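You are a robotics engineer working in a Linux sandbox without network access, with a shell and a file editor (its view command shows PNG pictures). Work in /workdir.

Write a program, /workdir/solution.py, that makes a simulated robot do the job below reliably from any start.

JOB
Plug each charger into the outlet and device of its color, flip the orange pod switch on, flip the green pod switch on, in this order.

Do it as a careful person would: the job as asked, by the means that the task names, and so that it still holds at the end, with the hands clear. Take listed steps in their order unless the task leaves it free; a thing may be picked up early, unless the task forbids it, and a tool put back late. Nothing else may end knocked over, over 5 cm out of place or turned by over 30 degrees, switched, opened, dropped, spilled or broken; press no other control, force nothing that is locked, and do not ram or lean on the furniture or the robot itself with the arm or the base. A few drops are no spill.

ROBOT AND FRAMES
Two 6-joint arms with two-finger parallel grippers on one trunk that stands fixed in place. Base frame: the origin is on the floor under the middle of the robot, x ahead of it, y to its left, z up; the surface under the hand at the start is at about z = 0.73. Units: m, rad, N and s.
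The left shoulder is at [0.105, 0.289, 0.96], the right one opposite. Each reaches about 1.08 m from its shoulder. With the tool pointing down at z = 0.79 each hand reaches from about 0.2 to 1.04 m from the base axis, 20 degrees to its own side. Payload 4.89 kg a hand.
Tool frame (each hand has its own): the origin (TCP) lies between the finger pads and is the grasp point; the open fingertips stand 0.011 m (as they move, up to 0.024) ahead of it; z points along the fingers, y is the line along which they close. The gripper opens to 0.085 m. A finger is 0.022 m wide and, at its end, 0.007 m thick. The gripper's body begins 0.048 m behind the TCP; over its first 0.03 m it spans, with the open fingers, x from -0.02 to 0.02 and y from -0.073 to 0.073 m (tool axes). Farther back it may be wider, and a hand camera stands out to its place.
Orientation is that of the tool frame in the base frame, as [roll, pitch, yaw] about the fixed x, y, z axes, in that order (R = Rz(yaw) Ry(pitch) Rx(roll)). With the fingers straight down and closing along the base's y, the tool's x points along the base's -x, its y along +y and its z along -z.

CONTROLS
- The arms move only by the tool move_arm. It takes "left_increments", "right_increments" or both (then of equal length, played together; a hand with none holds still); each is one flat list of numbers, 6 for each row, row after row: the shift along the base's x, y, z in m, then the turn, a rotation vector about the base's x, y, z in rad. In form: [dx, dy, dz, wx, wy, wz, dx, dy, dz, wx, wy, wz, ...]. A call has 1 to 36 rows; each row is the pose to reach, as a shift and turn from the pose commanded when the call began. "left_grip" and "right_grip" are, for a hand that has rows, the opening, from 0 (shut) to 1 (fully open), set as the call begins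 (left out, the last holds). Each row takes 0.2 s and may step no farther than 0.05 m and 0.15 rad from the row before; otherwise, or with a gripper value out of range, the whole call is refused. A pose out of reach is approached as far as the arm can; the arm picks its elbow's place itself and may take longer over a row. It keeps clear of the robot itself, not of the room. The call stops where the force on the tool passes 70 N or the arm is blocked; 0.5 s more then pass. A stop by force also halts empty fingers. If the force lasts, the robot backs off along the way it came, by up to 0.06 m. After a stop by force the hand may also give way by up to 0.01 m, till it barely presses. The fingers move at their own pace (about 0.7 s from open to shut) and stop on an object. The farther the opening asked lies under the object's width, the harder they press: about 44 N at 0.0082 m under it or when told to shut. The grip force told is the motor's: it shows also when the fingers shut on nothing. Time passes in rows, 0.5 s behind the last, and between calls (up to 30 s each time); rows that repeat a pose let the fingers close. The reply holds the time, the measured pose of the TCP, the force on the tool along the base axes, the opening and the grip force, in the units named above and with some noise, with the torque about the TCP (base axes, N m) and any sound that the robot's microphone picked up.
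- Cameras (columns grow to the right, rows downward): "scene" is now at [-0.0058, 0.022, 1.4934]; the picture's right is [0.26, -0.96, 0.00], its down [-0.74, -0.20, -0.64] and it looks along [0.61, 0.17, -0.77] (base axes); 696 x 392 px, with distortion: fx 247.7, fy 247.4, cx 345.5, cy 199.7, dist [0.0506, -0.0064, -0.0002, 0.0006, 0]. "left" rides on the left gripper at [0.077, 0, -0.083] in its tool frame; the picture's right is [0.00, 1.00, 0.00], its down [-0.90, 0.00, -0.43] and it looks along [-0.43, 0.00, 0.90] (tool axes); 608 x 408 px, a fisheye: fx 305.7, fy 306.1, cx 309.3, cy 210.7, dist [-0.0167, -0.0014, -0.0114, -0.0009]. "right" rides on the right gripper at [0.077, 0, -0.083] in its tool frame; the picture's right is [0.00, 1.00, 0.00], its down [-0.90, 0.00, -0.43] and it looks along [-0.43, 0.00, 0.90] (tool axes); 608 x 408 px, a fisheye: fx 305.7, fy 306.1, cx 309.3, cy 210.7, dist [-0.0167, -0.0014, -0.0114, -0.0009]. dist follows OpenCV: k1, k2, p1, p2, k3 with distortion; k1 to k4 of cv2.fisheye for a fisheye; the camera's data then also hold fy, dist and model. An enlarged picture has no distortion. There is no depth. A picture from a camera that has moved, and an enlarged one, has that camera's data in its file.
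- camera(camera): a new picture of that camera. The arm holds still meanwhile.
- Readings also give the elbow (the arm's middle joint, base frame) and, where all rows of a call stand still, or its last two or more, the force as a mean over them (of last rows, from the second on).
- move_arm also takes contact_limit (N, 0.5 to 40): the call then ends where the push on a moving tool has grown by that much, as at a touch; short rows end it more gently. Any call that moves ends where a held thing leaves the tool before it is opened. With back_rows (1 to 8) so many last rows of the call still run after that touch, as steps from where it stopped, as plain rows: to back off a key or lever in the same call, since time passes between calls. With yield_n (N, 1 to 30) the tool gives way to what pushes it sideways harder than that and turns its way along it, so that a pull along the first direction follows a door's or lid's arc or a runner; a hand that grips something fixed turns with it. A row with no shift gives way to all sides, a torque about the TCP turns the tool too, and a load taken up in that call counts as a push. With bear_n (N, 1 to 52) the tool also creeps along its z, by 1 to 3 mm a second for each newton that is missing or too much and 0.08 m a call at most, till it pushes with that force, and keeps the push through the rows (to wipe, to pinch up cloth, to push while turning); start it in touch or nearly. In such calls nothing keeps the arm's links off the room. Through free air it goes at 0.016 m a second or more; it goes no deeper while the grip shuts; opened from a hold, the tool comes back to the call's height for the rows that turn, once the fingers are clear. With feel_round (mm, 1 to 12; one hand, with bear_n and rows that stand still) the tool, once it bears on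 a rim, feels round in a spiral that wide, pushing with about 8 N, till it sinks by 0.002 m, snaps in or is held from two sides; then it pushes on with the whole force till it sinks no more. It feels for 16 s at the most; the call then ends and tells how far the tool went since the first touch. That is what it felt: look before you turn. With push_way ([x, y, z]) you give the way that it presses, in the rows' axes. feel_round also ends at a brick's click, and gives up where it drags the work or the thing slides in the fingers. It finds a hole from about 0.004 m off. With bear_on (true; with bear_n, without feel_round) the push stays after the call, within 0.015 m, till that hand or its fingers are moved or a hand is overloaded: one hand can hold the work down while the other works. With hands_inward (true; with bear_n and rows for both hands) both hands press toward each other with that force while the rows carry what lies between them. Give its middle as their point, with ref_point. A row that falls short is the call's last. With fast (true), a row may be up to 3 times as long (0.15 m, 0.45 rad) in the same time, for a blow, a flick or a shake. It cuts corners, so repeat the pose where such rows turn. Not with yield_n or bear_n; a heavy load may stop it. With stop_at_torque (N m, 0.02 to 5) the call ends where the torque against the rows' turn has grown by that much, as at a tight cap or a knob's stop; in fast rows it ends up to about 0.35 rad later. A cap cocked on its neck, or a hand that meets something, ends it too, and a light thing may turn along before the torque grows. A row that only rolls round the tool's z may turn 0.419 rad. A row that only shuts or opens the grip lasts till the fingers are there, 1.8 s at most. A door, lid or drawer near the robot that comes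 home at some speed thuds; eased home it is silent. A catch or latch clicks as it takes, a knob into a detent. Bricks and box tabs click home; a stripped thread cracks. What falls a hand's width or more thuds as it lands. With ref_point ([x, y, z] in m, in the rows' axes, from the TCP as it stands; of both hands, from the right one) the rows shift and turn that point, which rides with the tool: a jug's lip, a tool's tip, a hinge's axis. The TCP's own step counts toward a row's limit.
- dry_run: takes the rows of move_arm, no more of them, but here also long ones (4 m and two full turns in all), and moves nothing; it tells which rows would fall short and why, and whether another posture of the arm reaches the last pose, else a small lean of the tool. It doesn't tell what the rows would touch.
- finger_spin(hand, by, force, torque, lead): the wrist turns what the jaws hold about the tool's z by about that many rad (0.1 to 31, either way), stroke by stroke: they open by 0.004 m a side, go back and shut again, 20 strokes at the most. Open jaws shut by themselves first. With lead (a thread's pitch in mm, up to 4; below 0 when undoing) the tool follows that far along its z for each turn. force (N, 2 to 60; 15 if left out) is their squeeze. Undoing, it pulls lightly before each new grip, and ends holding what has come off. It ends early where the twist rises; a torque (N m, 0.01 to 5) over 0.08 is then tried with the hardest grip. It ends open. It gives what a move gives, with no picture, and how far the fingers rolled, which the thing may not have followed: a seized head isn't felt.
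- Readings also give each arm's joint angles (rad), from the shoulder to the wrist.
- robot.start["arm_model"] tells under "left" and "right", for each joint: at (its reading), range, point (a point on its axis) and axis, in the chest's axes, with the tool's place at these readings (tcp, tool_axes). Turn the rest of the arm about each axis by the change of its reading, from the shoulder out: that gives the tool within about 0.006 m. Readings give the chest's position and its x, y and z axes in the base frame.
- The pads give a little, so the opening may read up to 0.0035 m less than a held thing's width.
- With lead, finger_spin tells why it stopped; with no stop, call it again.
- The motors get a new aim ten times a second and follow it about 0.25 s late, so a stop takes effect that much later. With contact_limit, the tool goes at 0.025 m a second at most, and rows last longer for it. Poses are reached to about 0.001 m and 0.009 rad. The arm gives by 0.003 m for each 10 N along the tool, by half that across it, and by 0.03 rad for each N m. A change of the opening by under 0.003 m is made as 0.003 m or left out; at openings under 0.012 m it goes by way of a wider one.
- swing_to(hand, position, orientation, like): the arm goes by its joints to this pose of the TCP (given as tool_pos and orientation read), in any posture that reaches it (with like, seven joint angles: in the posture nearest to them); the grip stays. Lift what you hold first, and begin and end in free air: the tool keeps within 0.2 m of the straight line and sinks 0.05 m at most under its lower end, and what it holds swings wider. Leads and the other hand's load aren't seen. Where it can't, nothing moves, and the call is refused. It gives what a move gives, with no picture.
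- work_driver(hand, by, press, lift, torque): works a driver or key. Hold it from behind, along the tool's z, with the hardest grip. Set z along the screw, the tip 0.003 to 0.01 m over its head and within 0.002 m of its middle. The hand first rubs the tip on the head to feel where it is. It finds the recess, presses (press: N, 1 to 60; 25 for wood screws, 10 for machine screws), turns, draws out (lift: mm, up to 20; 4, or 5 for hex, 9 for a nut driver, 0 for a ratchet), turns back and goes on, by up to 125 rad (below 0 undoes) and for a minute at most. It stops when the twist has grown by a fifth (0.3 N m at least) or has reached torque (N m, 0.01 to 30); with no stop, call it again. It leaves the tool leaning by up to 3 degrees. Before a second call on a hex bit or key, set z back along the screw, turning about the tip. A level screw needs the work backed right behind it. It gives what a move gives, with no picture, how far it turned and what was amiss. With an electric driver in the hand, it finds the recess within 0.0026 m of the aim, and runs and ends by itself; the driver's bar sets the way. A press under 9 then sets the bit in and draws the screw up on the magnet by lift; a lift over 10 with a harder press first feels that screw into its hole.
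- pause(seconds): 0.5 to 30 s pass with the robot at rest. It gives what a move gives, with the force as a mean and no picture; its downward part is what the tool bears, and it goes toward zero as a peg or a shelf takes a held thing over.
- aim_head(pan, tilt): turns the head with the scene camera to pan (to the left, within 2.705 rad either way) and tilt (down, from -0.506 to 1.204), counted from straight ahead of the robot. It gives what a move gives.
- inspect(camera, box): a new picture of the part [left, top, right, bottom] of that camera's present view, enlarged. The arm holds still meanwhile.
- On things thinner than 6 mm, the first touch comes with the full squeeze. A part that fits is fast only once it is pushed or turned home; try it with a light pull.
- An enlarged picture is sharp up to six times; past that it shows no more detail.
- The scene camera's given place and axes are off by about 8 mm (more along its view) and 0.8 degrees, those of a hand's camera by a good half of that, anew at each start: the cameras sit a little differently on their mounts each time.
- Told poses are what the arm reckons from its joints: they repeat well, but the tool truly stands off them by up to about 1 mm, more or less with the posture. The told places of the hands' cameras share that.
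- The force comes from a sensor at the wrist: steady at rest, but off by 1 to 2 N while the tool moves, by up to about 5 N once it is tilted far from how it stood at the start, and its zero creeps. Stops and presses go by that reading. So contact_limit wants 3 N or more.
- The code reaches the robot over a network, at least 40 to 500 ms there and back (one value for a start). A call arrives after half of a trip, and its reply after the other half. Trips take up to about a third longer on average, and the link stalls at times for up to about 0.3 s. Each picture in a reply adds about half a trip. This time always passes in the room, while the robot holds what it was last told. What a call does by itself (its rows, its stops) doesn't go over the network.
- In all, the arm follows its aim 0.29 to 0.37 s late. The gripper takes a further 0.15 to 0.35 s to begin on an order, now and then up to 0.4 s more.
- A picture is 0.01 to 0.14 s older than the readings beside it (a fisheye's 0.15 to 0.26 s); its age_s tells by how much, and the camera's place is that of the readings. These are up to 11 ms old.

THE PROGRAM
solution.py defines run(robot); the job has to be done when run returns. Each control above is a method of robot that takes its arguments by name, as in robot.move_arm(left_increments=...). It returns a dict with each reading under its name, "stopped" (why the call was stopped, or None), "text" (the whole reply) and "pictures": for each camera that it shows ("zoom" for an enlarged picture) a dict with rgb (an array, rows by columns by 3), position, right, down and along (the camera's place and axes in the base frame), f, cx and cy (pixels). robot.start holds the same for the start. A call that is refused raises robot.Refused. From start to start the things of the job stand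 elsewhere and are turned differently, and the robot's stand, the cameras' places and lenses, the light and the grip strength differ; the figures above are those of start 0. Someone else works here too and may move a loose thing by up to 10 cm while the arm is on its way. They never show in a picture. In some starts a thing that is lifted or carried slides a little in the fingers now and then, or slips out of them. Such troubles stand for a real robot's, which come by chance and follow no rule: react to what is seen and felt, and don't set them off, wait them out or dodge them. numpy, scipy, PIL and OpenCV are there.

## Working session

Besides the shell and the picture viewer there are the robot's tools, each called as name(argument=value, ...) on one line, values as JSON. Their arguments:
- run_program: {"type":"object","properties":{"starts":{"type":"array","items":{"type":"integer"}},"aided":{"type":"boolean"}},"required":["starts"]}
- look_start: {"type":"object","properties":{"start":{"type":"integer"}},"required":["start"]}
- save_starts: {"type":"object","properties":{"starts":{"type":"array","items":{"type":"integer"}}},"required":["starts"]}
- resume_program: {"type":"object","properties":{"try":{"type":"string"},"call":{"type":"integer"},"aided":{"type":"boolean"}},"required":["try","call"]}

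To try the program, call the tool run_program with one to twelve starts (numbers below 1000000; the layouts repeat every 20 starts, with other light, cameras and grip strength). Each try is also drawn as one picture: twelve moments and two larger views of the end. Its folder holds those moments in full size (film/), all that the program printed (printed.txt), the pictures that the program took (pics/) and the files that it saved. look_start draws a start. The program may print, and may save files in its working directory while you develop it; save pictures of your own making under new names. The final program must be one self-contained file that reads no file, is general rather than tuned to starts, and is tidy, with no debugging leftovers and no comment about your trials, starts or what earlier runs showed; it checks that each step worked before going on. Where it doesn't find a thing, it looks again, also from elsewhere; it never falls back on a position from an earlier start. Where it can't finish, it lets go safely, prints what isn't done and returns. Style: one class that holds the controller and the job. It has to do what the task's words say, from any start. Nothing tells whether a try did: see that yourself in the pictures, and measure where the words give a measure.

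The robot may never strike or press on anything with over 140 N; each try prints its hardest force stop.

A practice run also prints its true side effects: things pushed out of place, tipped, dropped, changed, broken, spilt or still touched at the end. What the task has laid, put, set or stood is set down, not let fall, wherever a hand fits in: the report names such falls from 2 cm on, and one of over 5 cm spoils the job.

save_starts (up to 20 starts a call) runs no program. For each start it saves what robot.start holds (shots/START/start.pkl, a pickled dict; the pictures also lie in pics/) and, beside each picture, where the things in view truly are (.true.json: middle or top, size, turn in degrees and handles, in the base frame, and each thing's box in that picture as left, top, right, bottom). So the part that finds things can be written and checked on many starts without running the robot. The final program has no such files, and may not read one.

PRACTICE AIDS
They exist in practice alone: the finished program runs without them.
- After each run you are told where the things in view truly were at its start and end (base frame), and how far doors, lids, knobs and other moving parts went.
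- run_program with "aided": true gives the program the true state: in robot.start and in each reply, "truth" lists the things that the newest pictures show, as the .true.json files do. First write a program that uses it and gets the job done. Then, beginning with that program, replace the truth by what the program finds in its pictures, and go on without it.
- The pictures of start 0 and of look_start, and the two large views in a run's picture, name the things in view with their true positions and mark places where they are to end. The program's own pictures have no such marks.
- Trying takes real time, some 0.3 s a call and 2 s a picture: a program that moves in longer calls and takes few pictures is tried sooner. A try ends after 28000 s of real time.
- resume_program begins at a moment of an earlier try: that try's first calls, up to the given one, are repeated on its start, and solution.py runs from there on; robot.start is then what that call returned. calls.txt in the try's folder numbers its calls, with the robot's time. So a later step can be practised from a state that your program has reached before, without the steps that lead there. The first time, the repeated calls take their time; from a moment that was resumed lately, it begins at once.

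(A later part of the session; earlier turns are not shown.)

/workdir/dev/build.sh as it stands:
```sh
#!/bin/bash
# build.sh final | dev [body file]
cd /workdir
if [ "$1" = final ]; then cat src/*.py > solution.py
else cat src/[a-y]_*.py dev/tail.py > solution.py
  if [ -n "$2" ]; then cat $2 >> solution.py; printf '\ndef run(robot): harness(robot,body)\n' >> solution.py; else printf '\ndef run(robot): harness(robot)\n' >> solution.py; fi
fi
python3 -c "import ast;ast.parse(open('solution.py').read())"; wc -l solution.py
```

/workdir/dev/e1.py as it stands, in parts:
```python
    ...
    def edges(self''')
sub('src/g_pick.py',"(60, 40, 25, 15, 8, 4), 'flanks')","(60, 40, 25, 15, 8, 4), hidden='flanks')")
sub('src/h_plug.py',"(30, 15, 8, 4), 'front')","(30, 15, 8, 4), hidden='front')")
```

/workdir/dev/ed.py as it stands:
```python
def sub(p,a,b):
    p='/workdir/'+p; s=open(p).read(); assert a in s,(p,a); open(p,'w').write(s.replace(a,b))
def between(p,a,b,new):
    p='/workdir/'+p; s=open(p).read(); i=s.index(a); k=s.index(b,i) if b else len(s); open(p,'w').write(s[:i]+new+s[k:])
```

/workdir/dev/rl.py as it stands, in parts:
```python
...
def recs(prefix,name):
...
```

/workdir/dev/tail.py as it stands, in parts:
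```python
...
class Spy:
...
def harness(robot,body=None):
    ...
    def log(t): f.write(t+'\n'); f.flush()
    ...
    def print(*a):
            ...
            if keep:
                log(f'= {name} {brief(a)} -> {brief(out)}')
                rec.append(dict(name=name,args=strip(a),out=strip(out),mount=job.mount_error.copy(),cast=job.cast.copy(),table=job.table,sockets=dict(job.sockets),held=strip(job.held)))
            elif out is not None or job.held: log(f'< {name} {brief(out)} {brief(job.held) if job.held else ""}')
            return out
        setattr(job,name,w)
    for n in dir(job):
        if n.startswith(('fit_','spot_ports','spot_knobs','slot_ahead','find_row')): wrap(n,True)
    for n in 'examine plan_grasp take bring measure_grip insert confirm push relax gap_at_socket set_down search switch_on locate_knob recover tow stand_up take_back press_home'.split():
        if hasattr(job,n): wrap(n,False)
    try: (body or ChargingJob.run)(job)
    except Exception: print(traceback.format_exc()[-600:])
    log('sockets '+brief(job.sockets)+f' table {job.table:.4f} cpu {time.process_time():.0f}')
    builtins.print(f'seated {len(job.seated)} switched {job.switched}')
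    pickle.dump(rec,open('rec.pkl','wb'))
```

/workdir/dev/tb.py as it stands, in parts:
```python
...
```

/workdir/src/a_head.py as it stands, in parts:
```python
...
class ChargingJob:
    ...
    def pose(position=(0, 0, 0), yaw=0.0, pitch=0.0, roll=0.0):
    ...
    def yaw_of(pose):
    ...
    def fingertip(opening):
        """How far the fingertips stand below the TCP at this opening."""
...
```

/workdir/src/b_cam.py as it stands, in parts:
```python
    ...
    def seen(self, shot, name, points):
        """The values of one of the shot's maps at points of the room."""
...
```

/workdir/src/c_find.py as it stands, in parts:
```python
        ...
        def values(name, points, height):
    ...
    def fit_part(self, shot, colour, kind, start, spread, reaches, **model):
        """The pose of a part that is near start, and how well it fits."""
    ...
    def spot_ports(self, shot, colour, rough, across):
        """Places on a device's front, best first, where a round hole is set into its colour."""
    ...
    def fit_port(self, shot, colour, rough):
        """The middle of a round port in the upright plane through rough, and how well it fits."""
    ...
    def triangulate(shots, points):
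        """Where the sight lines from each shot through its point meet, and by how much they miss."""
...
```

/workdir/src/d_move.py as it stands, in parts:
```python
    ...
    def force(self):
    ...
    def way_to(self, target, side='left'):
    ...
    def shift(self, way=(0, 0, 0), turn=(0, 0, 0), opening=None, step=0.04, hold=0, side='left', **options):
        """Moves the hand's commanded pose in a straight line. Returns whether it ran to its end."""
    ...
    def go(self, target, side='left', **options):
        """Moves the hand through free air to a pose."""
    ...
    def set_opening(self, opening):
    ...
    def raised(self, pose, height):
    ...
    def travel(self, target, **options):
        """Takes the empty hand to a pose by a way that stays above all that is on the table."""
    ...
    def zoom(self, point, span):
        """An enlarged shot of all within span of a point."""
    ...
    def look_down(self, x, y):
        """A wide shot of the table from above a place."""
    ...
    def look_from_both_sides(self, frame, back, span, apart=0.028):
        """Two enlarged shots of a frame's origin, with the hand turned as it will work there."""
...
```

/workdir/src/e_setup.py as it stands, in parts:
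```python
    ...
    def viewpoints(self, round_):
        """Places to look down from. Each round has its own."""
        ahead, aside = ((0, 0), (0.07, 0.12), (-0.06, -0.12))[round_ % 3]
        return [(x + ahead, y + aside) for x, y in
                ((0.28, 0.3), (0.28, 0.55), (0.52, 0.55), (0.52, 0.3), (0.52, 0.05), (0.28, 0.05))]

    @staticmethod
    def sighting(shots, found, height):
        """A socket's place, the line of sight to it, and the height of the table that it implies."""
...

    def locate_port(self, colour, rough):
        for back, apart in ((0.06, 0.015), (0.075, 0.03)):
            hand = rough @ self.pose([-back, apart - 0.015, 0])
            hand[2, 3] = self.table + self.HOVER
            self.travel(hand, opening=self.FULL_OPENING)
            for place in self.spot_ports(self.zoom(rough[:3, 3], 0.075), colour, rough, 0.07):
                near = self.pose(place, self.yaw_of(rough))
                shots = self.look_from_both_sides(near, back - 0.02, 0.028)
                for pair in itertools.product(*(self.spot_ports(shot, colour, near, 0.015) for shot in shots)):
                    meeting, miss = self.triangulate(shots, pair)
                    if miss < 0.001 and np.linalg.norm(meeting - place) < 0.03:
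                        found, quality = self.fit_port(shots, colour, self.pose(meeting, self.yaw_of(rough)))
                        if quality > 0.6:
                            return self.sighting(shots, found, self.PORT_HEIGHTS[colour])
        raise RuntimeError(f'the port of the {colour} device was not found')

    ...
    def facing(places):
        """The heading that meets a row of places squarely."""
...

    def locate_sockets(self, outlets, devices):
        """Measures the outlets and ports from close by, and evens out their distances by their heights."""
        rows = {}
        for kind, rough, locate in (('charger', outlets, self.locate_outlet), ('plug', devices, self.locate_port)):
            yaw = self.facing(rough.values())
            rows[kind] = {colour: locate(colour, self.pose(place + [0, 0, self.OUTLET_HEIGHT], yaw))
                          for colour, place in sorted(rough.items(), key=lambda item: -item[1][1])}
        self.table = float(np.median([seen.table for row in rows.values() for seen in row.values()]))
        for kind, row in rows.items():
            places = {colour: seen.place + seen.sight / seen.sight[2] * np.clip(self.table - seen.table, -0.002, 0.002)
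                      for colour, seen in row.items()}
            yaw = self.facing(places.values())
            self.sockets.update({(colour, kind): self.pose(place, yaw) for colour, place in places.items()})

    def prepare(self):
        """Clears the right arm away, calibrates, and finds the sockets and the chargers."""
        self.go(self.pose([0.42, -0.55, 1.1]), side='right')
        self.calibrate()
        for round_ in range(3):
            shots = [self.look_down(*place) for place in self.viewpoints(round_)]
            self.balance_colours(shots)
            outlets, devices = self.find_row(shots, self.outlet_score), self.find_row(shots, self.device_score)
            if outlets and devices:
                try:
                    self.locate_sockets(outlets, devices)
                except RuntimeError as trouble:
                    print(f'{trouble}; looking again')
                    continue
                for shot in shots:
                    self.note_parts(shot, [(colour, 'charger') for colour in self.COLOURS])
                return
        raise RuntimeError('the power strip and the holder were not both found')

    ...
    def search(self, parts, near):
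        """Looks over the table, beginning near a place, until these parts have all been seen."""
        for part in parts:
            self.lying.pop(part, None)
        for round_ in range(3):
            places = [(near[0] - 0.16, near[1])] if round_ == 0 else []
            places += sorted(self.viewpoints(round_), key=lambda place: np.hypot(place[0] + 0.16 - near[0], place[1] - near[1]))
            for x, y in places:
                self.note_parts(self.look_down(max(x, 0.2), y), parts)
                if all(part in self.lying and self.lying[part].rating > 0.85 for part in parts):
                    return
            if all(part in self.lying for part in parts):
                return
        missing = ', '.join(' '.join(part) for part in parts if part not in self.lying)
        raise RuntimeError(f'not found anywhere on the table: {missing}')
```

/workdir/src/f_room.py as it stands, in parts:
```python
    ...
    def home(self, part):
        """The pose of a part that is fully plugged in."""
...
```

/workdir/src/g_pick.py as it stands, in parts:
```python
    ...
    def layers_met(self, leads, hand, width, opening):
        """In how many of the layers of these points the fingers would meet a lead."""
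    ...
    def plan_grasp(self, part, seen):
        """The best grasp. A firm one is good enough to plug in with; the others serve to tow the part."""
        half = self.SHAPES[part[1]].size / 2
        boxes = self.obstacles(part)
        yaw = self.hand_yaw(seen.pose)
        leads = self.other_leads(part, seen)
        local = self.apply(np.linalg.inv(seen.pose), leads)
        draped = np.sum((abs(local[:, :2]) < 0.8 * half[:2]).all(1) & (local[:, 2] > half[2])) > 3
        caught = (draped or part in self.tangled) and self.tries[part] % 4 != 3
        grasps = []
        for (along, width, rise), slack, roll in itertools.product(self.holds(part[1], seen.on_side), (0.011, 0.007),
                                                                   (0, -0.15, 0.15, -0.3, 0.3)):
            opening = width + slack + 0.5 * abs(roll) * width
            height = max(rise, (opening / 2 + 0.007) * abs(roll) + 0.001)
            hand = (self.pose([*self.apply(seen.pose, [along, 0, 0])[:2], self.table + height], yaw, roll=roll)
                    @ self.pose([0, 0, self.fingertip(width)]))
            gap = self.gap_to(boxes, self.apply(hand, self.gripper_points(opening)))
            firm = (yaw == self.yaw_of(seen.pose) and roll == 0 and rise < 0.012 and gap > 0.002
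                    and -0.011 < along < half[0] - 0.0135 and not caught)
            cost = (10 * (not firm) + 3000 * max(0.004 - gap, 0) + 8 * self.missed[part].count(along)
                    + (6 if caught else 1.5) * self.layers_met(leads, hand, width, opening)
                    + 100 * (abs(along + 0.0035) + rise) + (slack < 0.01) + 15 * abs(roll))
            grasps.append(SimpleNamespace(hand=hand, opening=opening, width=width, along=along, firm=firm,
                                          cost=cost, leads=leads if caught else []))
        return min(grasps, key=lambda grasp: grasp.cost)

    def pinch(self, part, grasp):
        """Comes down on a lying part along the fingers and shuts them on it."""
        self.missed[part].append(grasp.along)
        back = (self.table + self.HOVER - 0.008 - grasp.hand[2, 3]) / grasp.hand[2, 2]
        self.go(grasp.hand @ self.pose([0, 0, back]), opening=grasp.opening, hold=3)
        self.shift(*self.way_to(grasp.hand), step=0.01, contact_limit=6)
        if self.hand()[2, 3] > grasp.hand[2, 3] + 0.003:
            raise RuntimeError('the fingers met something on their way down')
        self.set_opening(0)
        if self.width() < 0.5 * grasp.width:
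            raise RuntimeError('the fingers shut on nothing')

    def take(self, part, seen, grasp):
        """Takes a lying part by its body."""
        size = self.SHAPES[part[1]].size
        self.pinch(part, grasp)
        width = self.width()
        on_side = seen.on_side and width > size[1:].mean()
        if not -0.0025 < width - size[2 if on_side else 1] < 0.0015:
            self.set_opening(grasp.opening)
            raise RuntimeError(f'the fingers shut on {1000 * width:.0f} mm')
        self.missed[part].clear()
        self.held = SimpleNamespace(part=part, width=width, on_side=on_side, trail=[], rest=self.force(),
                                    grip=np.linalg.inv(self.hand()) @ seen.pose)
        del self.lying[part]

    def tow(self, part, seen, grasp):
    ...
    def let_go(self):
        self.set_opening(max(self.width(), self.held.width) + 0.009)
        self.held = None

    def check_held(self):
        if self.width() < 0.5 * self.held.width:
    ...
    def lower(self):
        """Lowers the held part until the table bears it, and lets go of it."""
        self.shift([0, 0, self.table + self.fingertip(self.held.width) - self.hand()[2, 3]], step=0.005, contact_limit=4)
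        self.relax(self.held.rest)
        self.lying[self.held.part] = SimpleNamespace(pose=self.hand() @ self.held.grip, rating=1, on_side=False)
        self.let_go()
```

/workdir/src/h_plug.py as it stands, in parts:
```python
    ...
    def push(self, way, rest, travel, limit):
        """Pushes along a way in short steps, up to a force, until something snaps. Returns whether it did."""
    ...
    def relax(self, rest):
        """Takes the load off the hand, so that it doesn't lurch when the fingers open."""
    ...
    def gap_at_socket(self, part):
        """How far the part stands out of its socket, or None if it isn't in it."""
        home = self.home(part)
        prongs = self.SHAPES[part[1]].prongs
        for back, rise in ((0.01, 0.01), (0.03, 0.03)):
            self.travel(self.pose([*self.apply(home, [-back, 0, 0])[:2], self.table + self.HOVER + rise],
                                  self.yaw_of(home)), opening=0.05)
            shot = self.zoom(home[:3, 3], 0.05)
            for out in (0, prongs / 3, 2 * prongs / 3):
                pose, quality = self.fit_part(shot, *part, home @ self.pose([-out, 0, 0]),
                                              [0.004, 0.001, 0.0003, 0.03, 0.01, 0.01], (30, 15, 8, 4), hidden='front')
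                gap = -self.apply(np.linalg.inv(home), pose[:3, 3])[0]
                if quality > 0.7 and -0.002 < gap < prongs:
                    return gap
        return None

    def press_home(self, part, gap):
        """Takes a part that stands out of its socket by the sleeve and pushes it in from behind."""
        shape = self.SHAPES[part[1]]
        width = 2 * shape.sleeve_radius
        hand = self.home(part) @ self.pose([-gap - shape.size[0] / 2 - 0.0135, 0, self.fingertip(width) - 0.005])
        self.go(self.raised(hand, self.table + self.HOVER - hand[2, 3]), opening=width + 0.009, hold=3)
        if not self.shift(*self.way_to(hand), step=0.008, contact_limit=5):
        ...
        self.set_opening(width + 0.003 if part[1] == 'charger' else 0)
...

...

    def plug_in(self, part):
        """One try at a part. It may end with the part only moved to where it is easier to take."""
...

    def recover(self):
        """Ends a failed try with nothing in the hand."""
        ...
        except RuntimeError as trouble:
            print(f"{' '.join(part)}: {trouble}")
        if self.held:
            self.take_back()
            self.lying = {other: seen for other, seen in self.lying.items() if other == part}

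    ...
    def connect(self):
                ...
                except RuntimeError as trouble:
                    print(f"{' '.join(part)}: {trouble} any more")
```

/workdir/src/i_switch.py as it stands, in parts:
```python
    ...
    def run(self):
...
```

```bash
cd /workdir/dev; cat > e3.py <<'EOF'
from ed import *
p='src/e_setup.py'
between(p,"    def locate_port(","    @staticmethod\n    def facing",'''    def pair_up_port(self, shots, colour, near):
        """The one place at a port's height where both shots show a port, or None."""
        yaw = self.yaw_of(near)
        fits = [[self.fit_port(shot, colour, self.pose(place, yaw))
                 for place in self.spot_ports(shot, colour, near, 0.015)] for shot in shots]
        for pair in itertools.product(*fits):
            places, qualities = zip(*pair)
            meeting, miss = self.triangulate(shots, places)
            if min(qualities) > 0.6 and miss < 0.001 and abs(meeting[2] - self.table - self.PORT_HEIGHTS[colour]) < 0.004:
                return self.pose(meeting, yaw)
        return None

    def locate_port(self, colour, rough):
        for back, apart in ((0.06, 0.015), (0.075, 0.03)):
            hand = rough @ self.pose([-back, apart - 0.015, 0])
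            hand[2, 3] = self.table + self.HOVER
            self.travel(hand, opening=self.FULL_OPENING)
            for place in self.spot_ports(self.zoom(rough[:3, 3], 0.075), colour, rough, 0.07):
                near = self.pose(place, self.yaw_of(rough))
                shots = self.look_from_both_sides(near, back - 0.02, 0.028)
                found = self.pair_up_port(shots, colour, near)
                if found is not None:
                    return self.sighting(shots, found, self.PORT_HEIGHTS[colour])
        raise RuntimeError(f'the port of the {colour} device was not found')

''')
between(p,"    def locate_sockets(","    def prepare(",'''    def locate_row(self, kind, rough, locate):
        """Measures a row of sockets from close by, and evens out their distances by their heights."""
        yaw = self.facing(rough.values())
        row = {colour: locate(colour, self.pose(place + [0, 0, self.OUTLET_HEIGHT], yaw))
               for colour, place in sorted(rough.items(), key=lambda item: -item[1][1])}
        table = float(np.median([seen.table for seen in row.values()]))
        places = {colour: seen.place + seen.sight / seen.sight[2] * (table - seen.table) for colour, seen in row.items()}
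        yaw = self.facing(places.values())
        ahead = [place @ self.pose(yaw=yaw)[:3, 0] for place in places.values()]
        if max(np.ptp(ahead), np.ptp([seen.table for seen in row.values()])) > 0.004:
            raise RuntimeError(f'the sockets for the {kind}s are not seen in one line')
        self.sockets.update({(colour, kind): self.pose(place, yaw) for colour, place in places.items()})
        return table

''')
sub(p,"self.locate_sockets(outlets, devices)","self.table = self.locate_row('charger', outlets, self.locate_outlet)\n                    self.locate_row('plug', devices, self.locate_port)")
sub(p,"((0, 0), (0.07, 0.12), (-0.06, -0.12))","((0, 0), (0.07, 0.12), (0.03, -0.12))")
sub(p,"self.look_down(max(x, 0.2), y)","self.look_down(max(x, 0.28), y)")
EOF
python3 e3.py; cat > t_po.py <<'EOF'
from rl import *
import itertools
res={}
for pre in ('014','015','016'):
  prev=None
  for d,j,a,o in recs(pre,'spot_ports'):
    if a[3]>0.02: prev=None; continue
    if prev is None: prev=a; continue
    shots=[prev[0],a[0]]; prev=None; j.table=0.7305
    f=j.pair_up_port(shots,a[1],a[2]); yaw=j.yaw_of(a[2])
    fits=[[j.fit_port(s,a[1],j.pose(p,yaw)) for p in j.spot_ports(s,a[1],a[2],0.015)] for s in shots]
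    m,miss=j.triangulate(shots,[x[0][0] for x in fits])
    res.setdefault(d,[]).append(f"{a[1][0]} "+('NONE' if f is None else '%.1f %.1f %.1f'%((f[0,3]*1e3+5)%50-5,(f[1,3]*1e3+15)%50-15,f[2,3]*1e3))+' q'+'/'.join(','.join('%.1f'%q for _,q in x) for x in fits)+' m%.1f'%(miss*1e3))
for d,r in res.items(): print(d[-2:],' | '.join(r))
EOF
python3 t_po.py
```

```text
63 o 19.7 -13.7 777.0 q1.0,0.2,0.1/1.0,0.3,0.2 m0.0 | g 19.6 6.5 777.1 q0.9,0.2,0.3/0.9,0.1,0.2 m0.0 | b 18.9 -9.9 763.9 q1.0,0.9/1.0,0.9 m0.2
84 o 19.9 -14.0 776.3 q0.8,0.2,0.3/0.8 m0.1 | g 20.8 5.9 775.3 q0.8,0.3/0.7,0.2,0.3 m0.1 | b 20.4 -10.4 762.1 q1.0,0.6/1.0 m0.2
85 o 19.1 -13.6 776.8 q1.0/1.0,0.2,0.1 m0.0 | g 19.4 6.5 776.9 q1.0,0.2,0.4/1.0,0.1,0.2 m0.0 | b 19.6 -9.9 763.0 q1.0,0.9/1.0 m0.0
87 o 19.7 -14.3 775.6 q1.0,0.2,0.1/1.0,0.2,0.2 m0.1 | g 19.0 5.8 776.2 q1.0,0.2,0.2/1.0,0.4,0.1 m0.1 | b 18.6 -10.5 763.1 q1.0,0.9/1.0,0.9 m0.0
88 o 19.8 -13.3 777.4 q0.9,0.2,0.2/0.9,0.1,0.1 m0.0 | g 20.3 6.7 776.7 q0.7,0.1,0.1/0.9,0.2,0.3 m0.0 | b 21.1 -10.0 762.4 q1.0,0.6/1.0 m0.1
89 o 20.7 -13.8 776.5 q1.0,0.2,0.2/1.0,0.4,0.1 m0.2 | g 20.6 6.3 776.7 q1.0,0.2,0.1/0.9,0.1,0.2 m0.2 | b 20.3 -10.2 763.5 q1.0,0.9/1.0,0.9 m0.2
90 o 21.2 -12.7 776.8 q1.0,0.3,0.3/1.0,0.1,0.4 m0.1 | g 21.7 7.0 776.8 q1.0,0.4,0.2/0.8,0.1,0.1 m0.1 | b 21.4 -9.3 763.7 q1.0,0.9/1.0,0.9 m0.0
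91 o 20.4 -13.1 776.6 q1.0,0.1,0.3/1.0,0.3,0.1 m0.0 | g 20.1 7.0 777.5 q1.0,0.2,0.3/1.0,0.2,0.2 m0.1 | b 19.5 -9.3 764.4 q1.0,0.9/1.0,0.9 m0.1
92 o 20.4 -12.9 776.8 q1.0,0.1,0.2/1.0,0.2 m0.1 | g 19.3 7.1 778.6 q0.9,0.2,0.2/0.9,0.3,0.2 m0.1 | b 20.1 -9.3 763.6 q1.0,0.9/1.0,0.9 m0.0
92 o 18.8 -12.7 778.7 q1.0,0.1,0.1/1.0 m0.1 | g 19.9 7.2 777.6 q0.8,0.1,0.1/0.9,0.3,0.1 m0.0 | b 19.6 -9.2 764.6 q1.0,0.9/1.0,0.9 m0.0
93 o 19.7 -13.2 776.4 q0.9/1.0,0.1,0.1 m0.1 | g 20.1 6.5 775.8 q1.0,0.2,0.4/0.9,0.1,0.2 m0.0 | b 19.2 -9.9 763.3 q1.0,0.9/1.0,0.9 m0.1
94 o 20.2 -13.9 777.1 q0.9,0.2,0.3/1.0,0.1,0.3 m0.1 | g 20.0 6.3 777.4 q1.0,0.2,0.2/0.9,0.2,0.3 m0.0 | b 19.4 -10.2 764.3 q1.0/1.0,0.9 m0.1
95 o 19.8 -13.6 776.7 q0.9,0.4,0.2/0.9,0.1,0.2 m0.0 | g 20.4 6.3 776.3 q0.9,0.3,0.2/0.8,0.1,0.2 m0.3 | b 18.9 -10.1 764.7 q1.0,0.9/1.0 m0.3
96 o 19.9 -13.9 776.9 q1.0,0.3,0.1/1.0,0.2,0.1 m0.2 | g 20.1 6.2 776.7 q0.9,0.2,0.1/1.0,0.3,0.3 m0.0 | b 19.6 -10.2 763.2 q1.0,0.6/1.0 m0.0
97 o 20.4 -13.7 775.9 q1.0,0.5,0.3/1.0,0.2,0.1 m0.2 | g 20.0 6.1 776.4 q1.0,0.2,0.2/1.0,0.1,0.1 m0.0 | b 20.1 -10.2 762.4 q1.0,0.9/1.0,0.9 m0.0
98 o 19.8 -13.7 776.6 q1.0,0.1,0.1/1.0,0.4,0.2 m0.0 | g 19.9 6.2 776.7 q1.0,0.5,0.1/1.0,0.2,0.2 m0.1 | b 19.3 -10.3 763.7 q1.0,0.9/1.0,0.9 m0.0
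99 o 20.8 -13.1 776.8 q0.9,0.2,0.3/1.0,0.2 m0.0 | g 20.4 6.7 777.2 q0.9,0.2,0.2/0.9,0.1,0.2 m0.0 | b 20.0 -9.8 764.0 q1.0,0.9/1.0,0.9 m0.1
```

```bash
cd /workdir/dev; cat > e4.py <<'EOF'
from ed import *
p='src/g_pick.py'
sub(p,'''        self.held = SimpleNamespace(part=part, width=width, on_side=on_side, trail=[], rest=self.force(),
                                    grip=np.linalg.inv(self.hand()) @ seen.pose)
        del self.lying[part]
''','''        self.hold(part, seen.pose, on_side)
        del self.lying[part]
        self.shift([0, 0, 0.002])

    def hold(self, part, pose, on_side=False):
        self.held = SimpleNamespace(part=part, width=self.width(), on_side=on_side, trail=[],
                                    grip=np.linalg.inv(self.hand()) @ pose)
''')
sub(p,'''        self.shift([0, 0, self.table + self.fingertip(self.held.width) - self.hand()[2, 3]], step=0.005, contact_limit=4)
        self.relax(self.held.rest)
''','''        floor = self.table + self.fingertip(self.held.width)
        self.shift([0, 0, floor - self.hand()[2, 3]], step=0.005, contact_limit=4)
        self.relax(self.unloaded)
''')
sub(p,'''opening=grasp.opening, hold=3)
''','''opening=grasp.opening, hold=3)
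        self.unloaded = self.force()
''')
sub('src/a_head.py',"        self.held = None\n","        self.held = None\n        self.unloaded = np.zeros(3)\n")
between(p,"        caught = (draped","        grasps = []","")
sub(p,'''            firm = (yaw ==''','''            met = self.layers_met(leads, hand, width, opening)
            caught = ((draped and met > 1) or part in self.tangled) and self.tries[part] % 4 != 0
            firm = (yaw ==''')
sub(p,'''                    + (6 if caught else 1.5) * self.layers_met(leads, hand, width, opening)
                    + 100 * (abs(along + 0.0035) + rise) + (slack < 0.01) + 15 * abs(roll))''','''                    + (6 if caught else 1.5) * met + 100 * (abs(along + 0.0035) + rise)
                    + (slack < 0.01) + 15 * abs(roll))''')
sub(p,"leads=leads if caught else []","leads=leads if draped or caught else []")
p='src/h_plug.py'
sub(p,"for back, rise in ((0.01, 0.01), (0.03, 0.03)):","for back, rise, loose in ((0.01, 0.01, 1), (-0.06, 0.015, 2), (0.03, 0.03, 3)):")
sub(p,'''                pose, quality = self.fit_part(shot, *part, home @ self.pose([-out, 0, 0]),
                                              [0.004, 0.001, 0.0003, 0.03, 0.01, 0.01], (30, 15, 8, 4), hidden='front')
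''','''                spread = [0.004, *(loose * np.array([0.001, 0.0003, 0.03, 0.01, 0.01]))]
                pose, quality = self.fit_part(shot, *part, home @ self.pose([-out, 0, 0]), spread,
                                              (30, 15, 8, 4), hidden='front')
''')
between(p,"    def press_home(","    def plug_in(",'''    def reach_around(self, hand, opening):
        """Brings the open fingers down on both sides of a part that is in its socket."""
        self.go(self.raised(hand, self.table + self.HOVER - hand[2, 3]), opening=opening, hold=3)
        self.unloaded = self.force()
        self.shift(*self.way_to(hand), step=0.008, contact_limit=5)
        if self.hand()[2, 3] > hand[2, 3] + 0.003:
            raise RuntimeError('the fingers met something on their way down')

    def press_home(self, part, gap):
        """Takes a part that stands out of its socket by the sleeve and pushes it in from behind."""
        shape = self.SHAPES[part[1]]
        width = 2 * shape.sleeve_radius
        behind = [-gap - shape.size[0] / 2 - 0.0135, 0, self.fingertip(width) - 0.005]
        self.reach_around(self.home(part) @ self.pose(behind), width + 0.009)
        self.set_opening(width + 0.003 if part[1] == 'charger' else 0)
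        snapped = self.push(self.sockets[part][:3, 0], self.unloaded, gap + 0.0025, 58)
        self.relax(self.unloaded)
        self.set_opening(width + 0.009)
        return snapped

    def regrasp(self, part, gap):
        """Takes hold of the body of a part that is stuck in its socket."""
        size = self.SHAPES[part[1]].size
        pose = self.home(part) @ self.pose([-gap, 0, 0])
        self.reach_around(pose @ self.pose([-0.004, 0, self.fingertip(size[1]) - 0.37 * size[2]]), size[1] + 0.011)
        self.set_opening(0)
        self.hold(part, pose)

    def confirm(self, part, snapped):
        """Looks whether a part is fully in its socket, and presses it home if it is only partly in."""
        self.seated.discard(part)
        for presses in range(3):
            gap = self.gap_at_socket(part)
            if gap is None:
                raise RuntimeError("it isn't in its socket")
            if gap < 0.0023 and (snapped or presses):
                self.seated.add(part)
                return
            if presses < 2:
                self.press_home(part, gap)
        self.regrasp(part, gap)
        raise RuntimeError("it won't go all the way in")

''')
sub(p,'''                    print(f"{' '.join(part)}: {trouble} any more")
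''','''                    print(f"{' '.join(part)}: {trouble}")
                    self.recover()

''')
sub(p,'''        snapped = self.push(self.sockets[part][:3, 0], self.unloaded, gap + 0.0025, 58)
        self.relax(self.unloaded)
        self.set_opening(width + 0.009)
        return snapped
''','''        self.push(self.sockets[part][:3, 0], self.unloaded, gap + 0.0025, 58)
        self.relax(self.unloaded)
        self.set_opening(width + 0.009)
''')
EOF
python3 e4.py; cat > dist.py <<'EOF'
import re,glob,sys,numpy as np
for d in sorted(f for p in sys.argv[1:] for f in glob.glob(f'/workdir/runs/{p}*')):
    last={}; touched=set(); out=[]
    try: L=open(d+'/log.txt').read().split('\n')
    except: continue
    for i,l in enumerate(L):
        m=re.match(r'> (take|tow) \(\((\w+)',l)
        if m: touched={k for k in ('orangeC','orangeP','greenC','greenP','blueC','blueP')}; act=m[2]
        m=re.match(r'  #\d+ (?:inspect|camera) pic(\d+) ',l)
        if m:
            for a,b in re.findall(r'\[(\w+) (\[.*?\]) y',l):
                b=np.array(eval(b))
                if a in last and np.linalg.norm(b-last[a])>12 and (a not in touched or (a[:-1]!=act and a[-1]=='C')): out.append(f'L{i+1} {a} {np.linalg.norm(b-last[a]):.0f}')
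                last[a]=b
    print(d[-11:],out[:6])
EOF
python3 dist.py 015 016
```

```text
015_start84 []
015_start85 []
015_start87 []
015_start88 []
015_start89 []
015_start90 []
015_start91 []
015_start92 ['L143 greenC 13']
016_start92 ['L142 greenC 13']
016_start93 []
016_start94 []
016_start95 ['L137 orangeC 16']
016_start96 []
016_start97 ['L156 blueC 25']
016_start98 []
016_start99 []
```

```bash
cd /workdir; cat > dev/b_weak.py <<'EOF'

def body(job):
    push,press=job.push,job.press_home; done=set()
    def weak(way,rest,travel,limit):
        if job.held and job.held.part not in done: limit=min(limit,12 if job.held.part[1]=='charger' else 5)
        return push(way,rest,travel,limit)
    def noop(part,gap):
        done.add(part)
        if part[0]!='green' or job.tries[part]>state.setdefault(part,job.tries[part]): press(part,gap)
    state={}
    job.push,job.press_home=weak,noop
    job.run()
EOF
sed -i 's/take_back press_home/take_back press_home regrasp/' dev/tail.py; dev/build.sh dev dev/b_weak.py
```

```text
1444 solution.py
```

run_program(starts=[100,101], aided=true)

```text
start 100: the program ran to its end; ended at 1626 s after 1264 calls; force stops 0; side effects: none; picture: runs/017_start100/film.png
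truly, at the start (base frame, m): orange charger lead middle [0.627, 0.211, 0.734]; orange charger middle [0.668, 0.468, 0.747], turned -22.0 degrees; orange charger plug middle [0.634, -0.037, 0.736], turned -166.0 degrees; green charger lead middle [0.603, 0.279, 0.733]; green charger middle [0.573, 0.525, 0.747], turned -6.0 degrees; green charger plug middle [0.678, 0.054, 0.736], turned -150.0 degrees; blue charger lead middle [0.426, 0.165, 0.733]; blue charger middle [0.475, 0.396, 0.747], turned -24.0 degrees; blue charger plug middle [0.427, -0.06, 0.736], turned -168.0 degrees; charging chart middle [0.892, 0.255, 0.863], turned -88.0 degrees; yellow gear middle [0.624, -0.242, 0.752], turned -90.0 degrees
truly, at the end (base frame, m): orange charger lead middle [0.59, 0.36, 0.738]; orange charger middle [0.697, 0.535, 0.771], turned -90.0 degrees; orange charger plug middle [0.669, 0.187, 0.736], turned -88.0 degrees; green charger lead middle [0.606, 0.281, 0.744]; green charger middle [0.698, 0.45, 0.771], turned -90.0 degrees; green charger plug middle [0.706, 0.107, 0.776], turned -91.0 degrees; blue charger lead middle [0.525, 0.229, 0.739]; blue charger middle [0.698, 0.365, 0.772], turned -90.0 degrees; blue charger plug middle [0.437, 0.017, 0.736], turned 170.0 degrees; charging chart middle [0.892, 0.255, 0.863], turned -88.0 degrees; red shaft gear middle [0.624, -0.378, 0.77], turned -90.0 degrees; drive housing middle [0.525, -0.32, 0.751], turned -90.0 degrees
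truly, parts that move: red mailer right inner wall turns from 90 (shut) to 0 (open) degrees: 0 at the start, 0 to 0 on the way, 0 at the end; orange pod switch slides from 0 (shut) to 6 (open) mm: -0 at the start, -0 to -0 on the way, -0 at the end; green pod switch slides from 0 (shut) to 6 (open) mm: -0 at the start, -0 to -0 on the way, -0 at the end
green charger: it won't go all the way in; trying again
green plug: the prongs don't find the socket; trying again
green plug: it won't go all the way in; trying again
green plug: it was held back on the way; trying again
orange plug: the prongs don't find the socket; trying again
orange plug: the prongs don't find the socket; trying again
orange plug: the prongs don't find the socket; trying again
orange plug: the prongs don't find the socket; trying again
orange plug: the prongs don't find the socket; trying again
orange plug: the prongs don't find the socket; trying again
orange plug: the prongs don't find the socket; trying again
orange plug: the prongs don't find the socket; trying again
orange plug: the prongs don't find the socket; trying again
orange plug: the prongs don't find the socket; trying again
orange plug: the prongs don't find the socket; trying again
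orange plug: the prongs don't find the socket; trying again
stopping: the orange plug won't go in
not done: plugging in the orange plug, plugging in the blue plug, switching on the orange pod, switching on the green pod
seated 4 switched []

start 101: the program ran to its end; ended at 868 s after 568 calls; force stops 0; side effects: none; picture: runs/017_start101/film.png
truly, at the start (base frame, m): orange charger lead middle [0.62, 0.227, 0.733]; orange charger middle [0.67, 0.482, 0.747], turned -24.0 degrees; orange charger plug middle [0.621, -0.022, 0.736], turned -168.0 degrees; green charger lead middle [0.568, 0.329, 0.733]; green charger middle [0.597, 0.575, 0.747], turned -19.0 degrees; green charger plug middle [0.589, 0.093, 0.736], turned -163.0 degrees; blue charger lead middle [0.453, 0.263, 0.733]; blue charger middle [0.497, 0.495, 0.747], turned -23.0 degrees; blue charger plug middle [0.46, 0.038, 0.736], turned -167.0 degrees; yellow gear middle [0.624, -0.192, 0.752], turned -90.0 degrees; receiver module middle [0.678, -0.2, 0.755], turned -90.0 degrees; white gear middle [0.624, -0.26, 0.752], turned -90.0 degrees; battery pack middle [0.678, -0.26, 0.756], turned -90.0 degrees; drive housing middle [0.525, -0.27, 0.751], turned -90.0 degrees; red shaft gear middle [0.624, -0.328, 0.77], turned -90.0 degrees; drive motor middle [0.678, -0.32, 0.755], turned -90.0 degrees
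truly, at the end (base frame, m): orange charger lead middle [0.605, 0.407, 0.755]; orange charger middle [0.698, 0.585, 0.772], turned -90.0 degrees; orange charger plug middle [0.706, 0.236, 0.776], turned -91.0 degrees; green charger lead middle [0.603, 0.33, 0.745]; green charger middle [0.698, 0.5, 0.771], turned -90.0 degrees; green charger plug middle [0.705, 0.157, 0.776], turned -91.0 degrees; blue charger lead middle [0.62, 0.229, 0.751]; blue charger middle [0.698, 0.415, 0.772], turned -90.0 degrees; blue charger plug middle [0.705, 0.04, 0.763], turned -90.0 degrees; green pod switch middle [0.748, 0.152, 0.789], slid to 0.006 (shut 0.0, open 0.006); charging chart middle [0.898, 0.343, 0.863], turned -89.0 degrees; receiver module middle [0.678, -0.2, 0.755], turned -90.0 degrees; yellow gear middle [0.624, -0.192, 0.752], turned -90.0 degrees
truly, parts that move: orange pod switch slides from 0 (shut) to 6 (open) mm: -0 at the start, -0 to 6 on the way, 6 at the end; green pod switch slides from 0 (shut) to 6 (open) mm: -0 at the start, -0 to 6 on the way, 6 at the end
green charger: it was held back on the way; trying again
green charger: it won't go all the way in; trying again
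green plug: the prongs don't find the socket; trying again
green plug: it won't go all the way in; trying again
blue plug: the prongs don't find the socket; trying again
seated 6 switched ['orange', 'green']
```

```bash
cd /workdir; for s in 100 101; do grep -n "^< gap_at\|^> press_home\|^> regrasp\|^> set_down\|^> take_back\|^PRINT\|snap" runs/017_start$s/log.txt | sed 's/ {part.*//; s/d\[.*F\[/F[/; s/ the prongs don.*/ nofind/; s/PRINT //; s/\[.heard.*/SNAP/' | cut -c1-60 | head -44 | tr '\n' '|'; echo; echo; done; a=$(grep -n "^> take ((orange plug" runs/017_start100/log.txt | head -1 | cut -d: -f1); python3 dev/lg.py 017_start100 $((a+14)) $((a+42)) m | cut -c1-130;  tail -1 runs/017_start100/log.txt | cut -c200-420
```

```text
151:< gap_at_socket 0.006146 |152:> press_home ((orange charger) 0.006146)|161:  #95 t121 F[-19.6, -1.1, 4.9] w0.0104  SNAP|173:< gap_at_socket 5.214e-05 |174:orange charger is plugged in|255:< gap_at_socket 0.004928 |270:< gap_at_socket 0.005026 |285:< gap_at_socket 0.004687 |286:> regrasp ((green charger) 0.004687)|291:green charger: it won't go all the way in; trying again|294:> set_down ()|340:  #182 t233 F[-15.8, -3.1, 1.7] w0.0301  SNAP|355:< gap_at_socket -0.0002848 |356:green charger is plugged in|411:< gap_at_socket 0.0101 |412:> press_home ((blue charger) 0.0101)|423:  #224 t294 F[-28.4, 0.4, 7.4] w0.0104  SNAP|434:< gap_at_socket -7.931e-05 |435:blue charger is plugged in|559:green plug: nofind|562:> set_down ()|664:< gap_at_socket 0.004262 |669:< gap_at_socket 0.004411 |674:< gap_at_socket 0.004085 |675:> regrasp ((green plug) 0.004085)|680:green plug: it won't go all the way in; trying again|683:> set_down ()|728:green plug: it was held back on the way; trying again|730:> take_back ()|813:  #449 t591 F[-16.6, 1.2, 5.5] w0.012  SNAP|828:<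 gap_at_socket 0.0006875 |829:green plug is plugged in|915:orange plug: nofind|918:> set_down ()|1004:orange plug: nofind|1007:> set_down ()|1098:orange plug: nofind|1101:> set_down ()|1186:orange plug: nofind|1189:> set_down ()|1280:orange plug: nofind|1283:> set_down ()|1374:orange plug: nofind|1377:> set_down ()|

147:< gap_at_socket 0.01038 |148:> press_home ((orange charger) 0.01038)|161:  #92 t135 F[-32.4, -1.4, 7.3] w0.0105  SNAP|173:< gap_at_socket 2.974e-05 |174:orange charger is plugged in|202:green charger: it was held back on the way; trying again|204:> take_back ()|288:< gap_at_socket 0.006132 |293:< gap_at_socket 0.005995 |298:< gap_at_socket 0.00616 |299:> regrasp ((green charger) 0.00616)|304:green charger: it won't go all the way in; trying again|307:> set_down ()|355:  #184 t289 F[-20.4, 1.0, 2.0] w0.0299  SNAP|370:< gap_at_socket 5.641e-05 |371:green charger is plugged in|425:< gap_at_socket 0.005726 |426:> press_home ((blue charger) 0.005726)|436:  #226 t356 F[-25.2, -0.2, 4.1] w0.0105  SNAP|448:< gap_at_socket -0.0003454 |449:blue charger is plugged in|518:< gap_at_socket 0.003931 |519:> press_home ((orange plug) 0.003931)|526:  #269 t424 F[-10.6, -0.4, 2.1] w0.0061  SNAP|537:< gap_at_socket 0.000116 |538:orange plug is plugged in|636:green plug: nofind|639:> set_down ()|700:< gap_at_socket 0.003606 |705:< gap_at_socket 0.003661 |710:< gap_at_socket 0.003266 |711:> regrasp ((green plug) 0.003266)|716:green plug: it won't go all the way in; trying again|719:> set_down ()|766:  #402 t623 F[-15.4, 1.6, 2.6] w0.0119  SNAP|781:< gap_at_socket 0.0009613 |782:green plug is plugged in|871:blue plug: nofind|874:> set_down ()|937:< gap_at_socket 0.003558 |938:> press_home ((blue plug) 0.003558)|946:  #511 t796 F[-14.8, 1.0, 2.8] w0.0061  SNAP|959:< gap_at_socket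 0.0002304 |960:blue plug is plugged in|

854 fit_part pic80 orange plug (<[669.0 186.9 778.4] ypr[-0.2 0.2 -0.3]> 0.8333) T[669 187 777] y-90.0 t91
856   #468 t622 d[18.0 -0.7 -0.2 5.1 -3.1 2.2] {contact_limit: 5} p[0.6829 0.186 0.7979] o[-3.14 0.0 3.138] F[-0.3 0.1 -0.7] w0.01
858 > insert ()
859   #469 t623 d[8.8 0.0 -3.0 2.1 -3.1 2.2] {contact_limit: 5} p[0.6916 0.1864 0.7944] o[3.136 0.005 -3.136] F[-1.0 -0.4 0.4] w0.
860   #470 t624 d[0.1 -0.4 0.5 -5.1 1.9 -7.0] {contact_limit: 5} p[0.6921 0.1852 0.7957] o[-3.138 0.002 3.138] F[-1.3 -0.4 0.4] w0
861   #471 t626 d[-0.4 0.8 -0.8 4.1 -1.1 2.2] {contact_limit: 5} p[0.6919 0.1862 0.7946] o[-3.138 0.002 3.138] F[-0.8 -1.0 0.9] w0
862   #472 t627 d[9.9 -0.0 -0.0 0.0 0.0 0.0] {contact_limit: 8} p[0.6932 0.1862 0.7954] o[3.14 0.002 3.138] F[-6.0 -0.5 7.8] w0.01
863   #473 t628 d[-4.6 0.0 0.0 0.0 0.0 0.0]  p[0.6892 0.186 0.7945] o[3.14 0.002 3.138] F[0.0 -0.8 -0.1] w0.012  
864   #474 t629 d[2.5 0.0 1.8 -1.1 -1.1 2.2] {contact_limit: 5} p[0.6912 0.1866 0.7969] o[3.14 0.002 3.138] F[-0.7 -0.1 -0.1] w0.0
865   #475 t631 d[0.5 -0.6 -0.6 -1.1 -1.1 2.2] {contact_limit: 5} p[0.6916 0.1855 0.7957] o[3.14 0.002 3.138] F[-0.9 -0.2 -0.1] w0
866   #476 t632 d[0.1 0.5 0.6 -1.1 -1.1 2.2] {contact_limit: 5} p[0.6927 0.1859 0.7966] o[3.14 0.002 -3.136] F[-1.1 -0.9 -0.5] w0.
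867   #477 t634 d[9.1 -0.0 -0.0 0.0 0.0 0.0] {contact_limit: 8} p[0.6964 0.1861 0.796] o[3.14 -0.004 -3.136] F[1.0 -0.8 -1.1] w0.0
869   #478 t634 d[2.2 -0.0 -0.0 0.0 0.0 0.0]  p[0.6963 0.1861 0.7959] o[3.138 0.001 -3.138] F[-6.4 -1.6 1.2] w0.012  
870 < push False
871   #479 t636 d[-6.1 0.0 0.0 0.0 0.0 0.0]  p[0.6922 0.1866 0.7963] o[3.138 0.005 -3.137] F[-0.6 -0.8 0.6] w0.012  
872   #480 t637 d[-0.5 -0.6 -2.8 -3.1 1.9 -6.0] {contact_limit: 5} p[0.6913 0.1856 0.7936] o[-3.138 0.009 3.138] F[-0.7 0.0 0.3] w
873   #481 t638 d[0.4 0.4 -0.1 4.1 5.9 2.2] {contact_limit: 5} p[0.6924 0.1857 0.7938] o[3.14 -0.002 3.138] F[-1.1 0.0 0.1] w0.012
874   #482 t639 d[9.4 -0.0 -0.0 0.0 0.0 0.0] {contact_limit: 8} p[0.6934 0.1862 0.7936] o[3.14 -0.004 3.138] F[-1.4 0.2 0.0] w0.01
875   #483 t640 d[-3.1 0.0 0.0 0.0 0.0 0.0]  p[0.6906 0.1857 0.7928] o[3.14 -0.004 3.138] F[-0.7 -0.7 0.1] w0.012  
876   #484 t642 d[1.1 1.7 2.1 -1.1 -7.1 2.2] {contact_limit: 5} p[0.6916 0.1877 0.7958] o[3.138 0.005 -3.137] F[-0.5 -0.5 0.1] w0.
877   #485 t643 d[0.1 -0.3 -0.9 -3.1 1.9 -6.0] {contact_limit: 5} p[0.6919 0.1877 0.7947] o[-3.136 0.009 3.138] F[-0.2 -0.4 0.3] w
878   #486 t644 d[9.7 -0.0 -0.0 0.0 0.0 0.0] {contact_limit: 8} p[0.6933 0.1863 0.7956] o[-3.135 0.011 3.135] F[-0.4 -3.2 1.0] w0.
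879   #487 t645 d[-3.1 0.0 0.0 0.0 0.0 0.0]  p[0.6897 0.1876 0.7944] o[-3.138 0.009 3.138] F[0.2 0.0 -0.3] w0.012  
880   #488 t646 d[2.0 -3.0 0.5 4.1 5.9 2.2] {contact_limit: 5} p[0.6918 0.185 0.7953] o[3.14 -0.003 3.138] F[-0.3 -0.4 -0.1] w0.01
.0]> ('orange', 'plug')=<[720.9, 186.0, 775.5] ypr[-0.1, 0.0, 0.0]> ('green', 'plug')=<[720.7, 106.2, 775.5] ypr[-0.1, 0.0, 0.0]> ('blue', 'plug')=<[720.6, -10.4, 762.0] ypr[-0.1, 0.0, 0.0]>} table 0.7301 cpu 18
```

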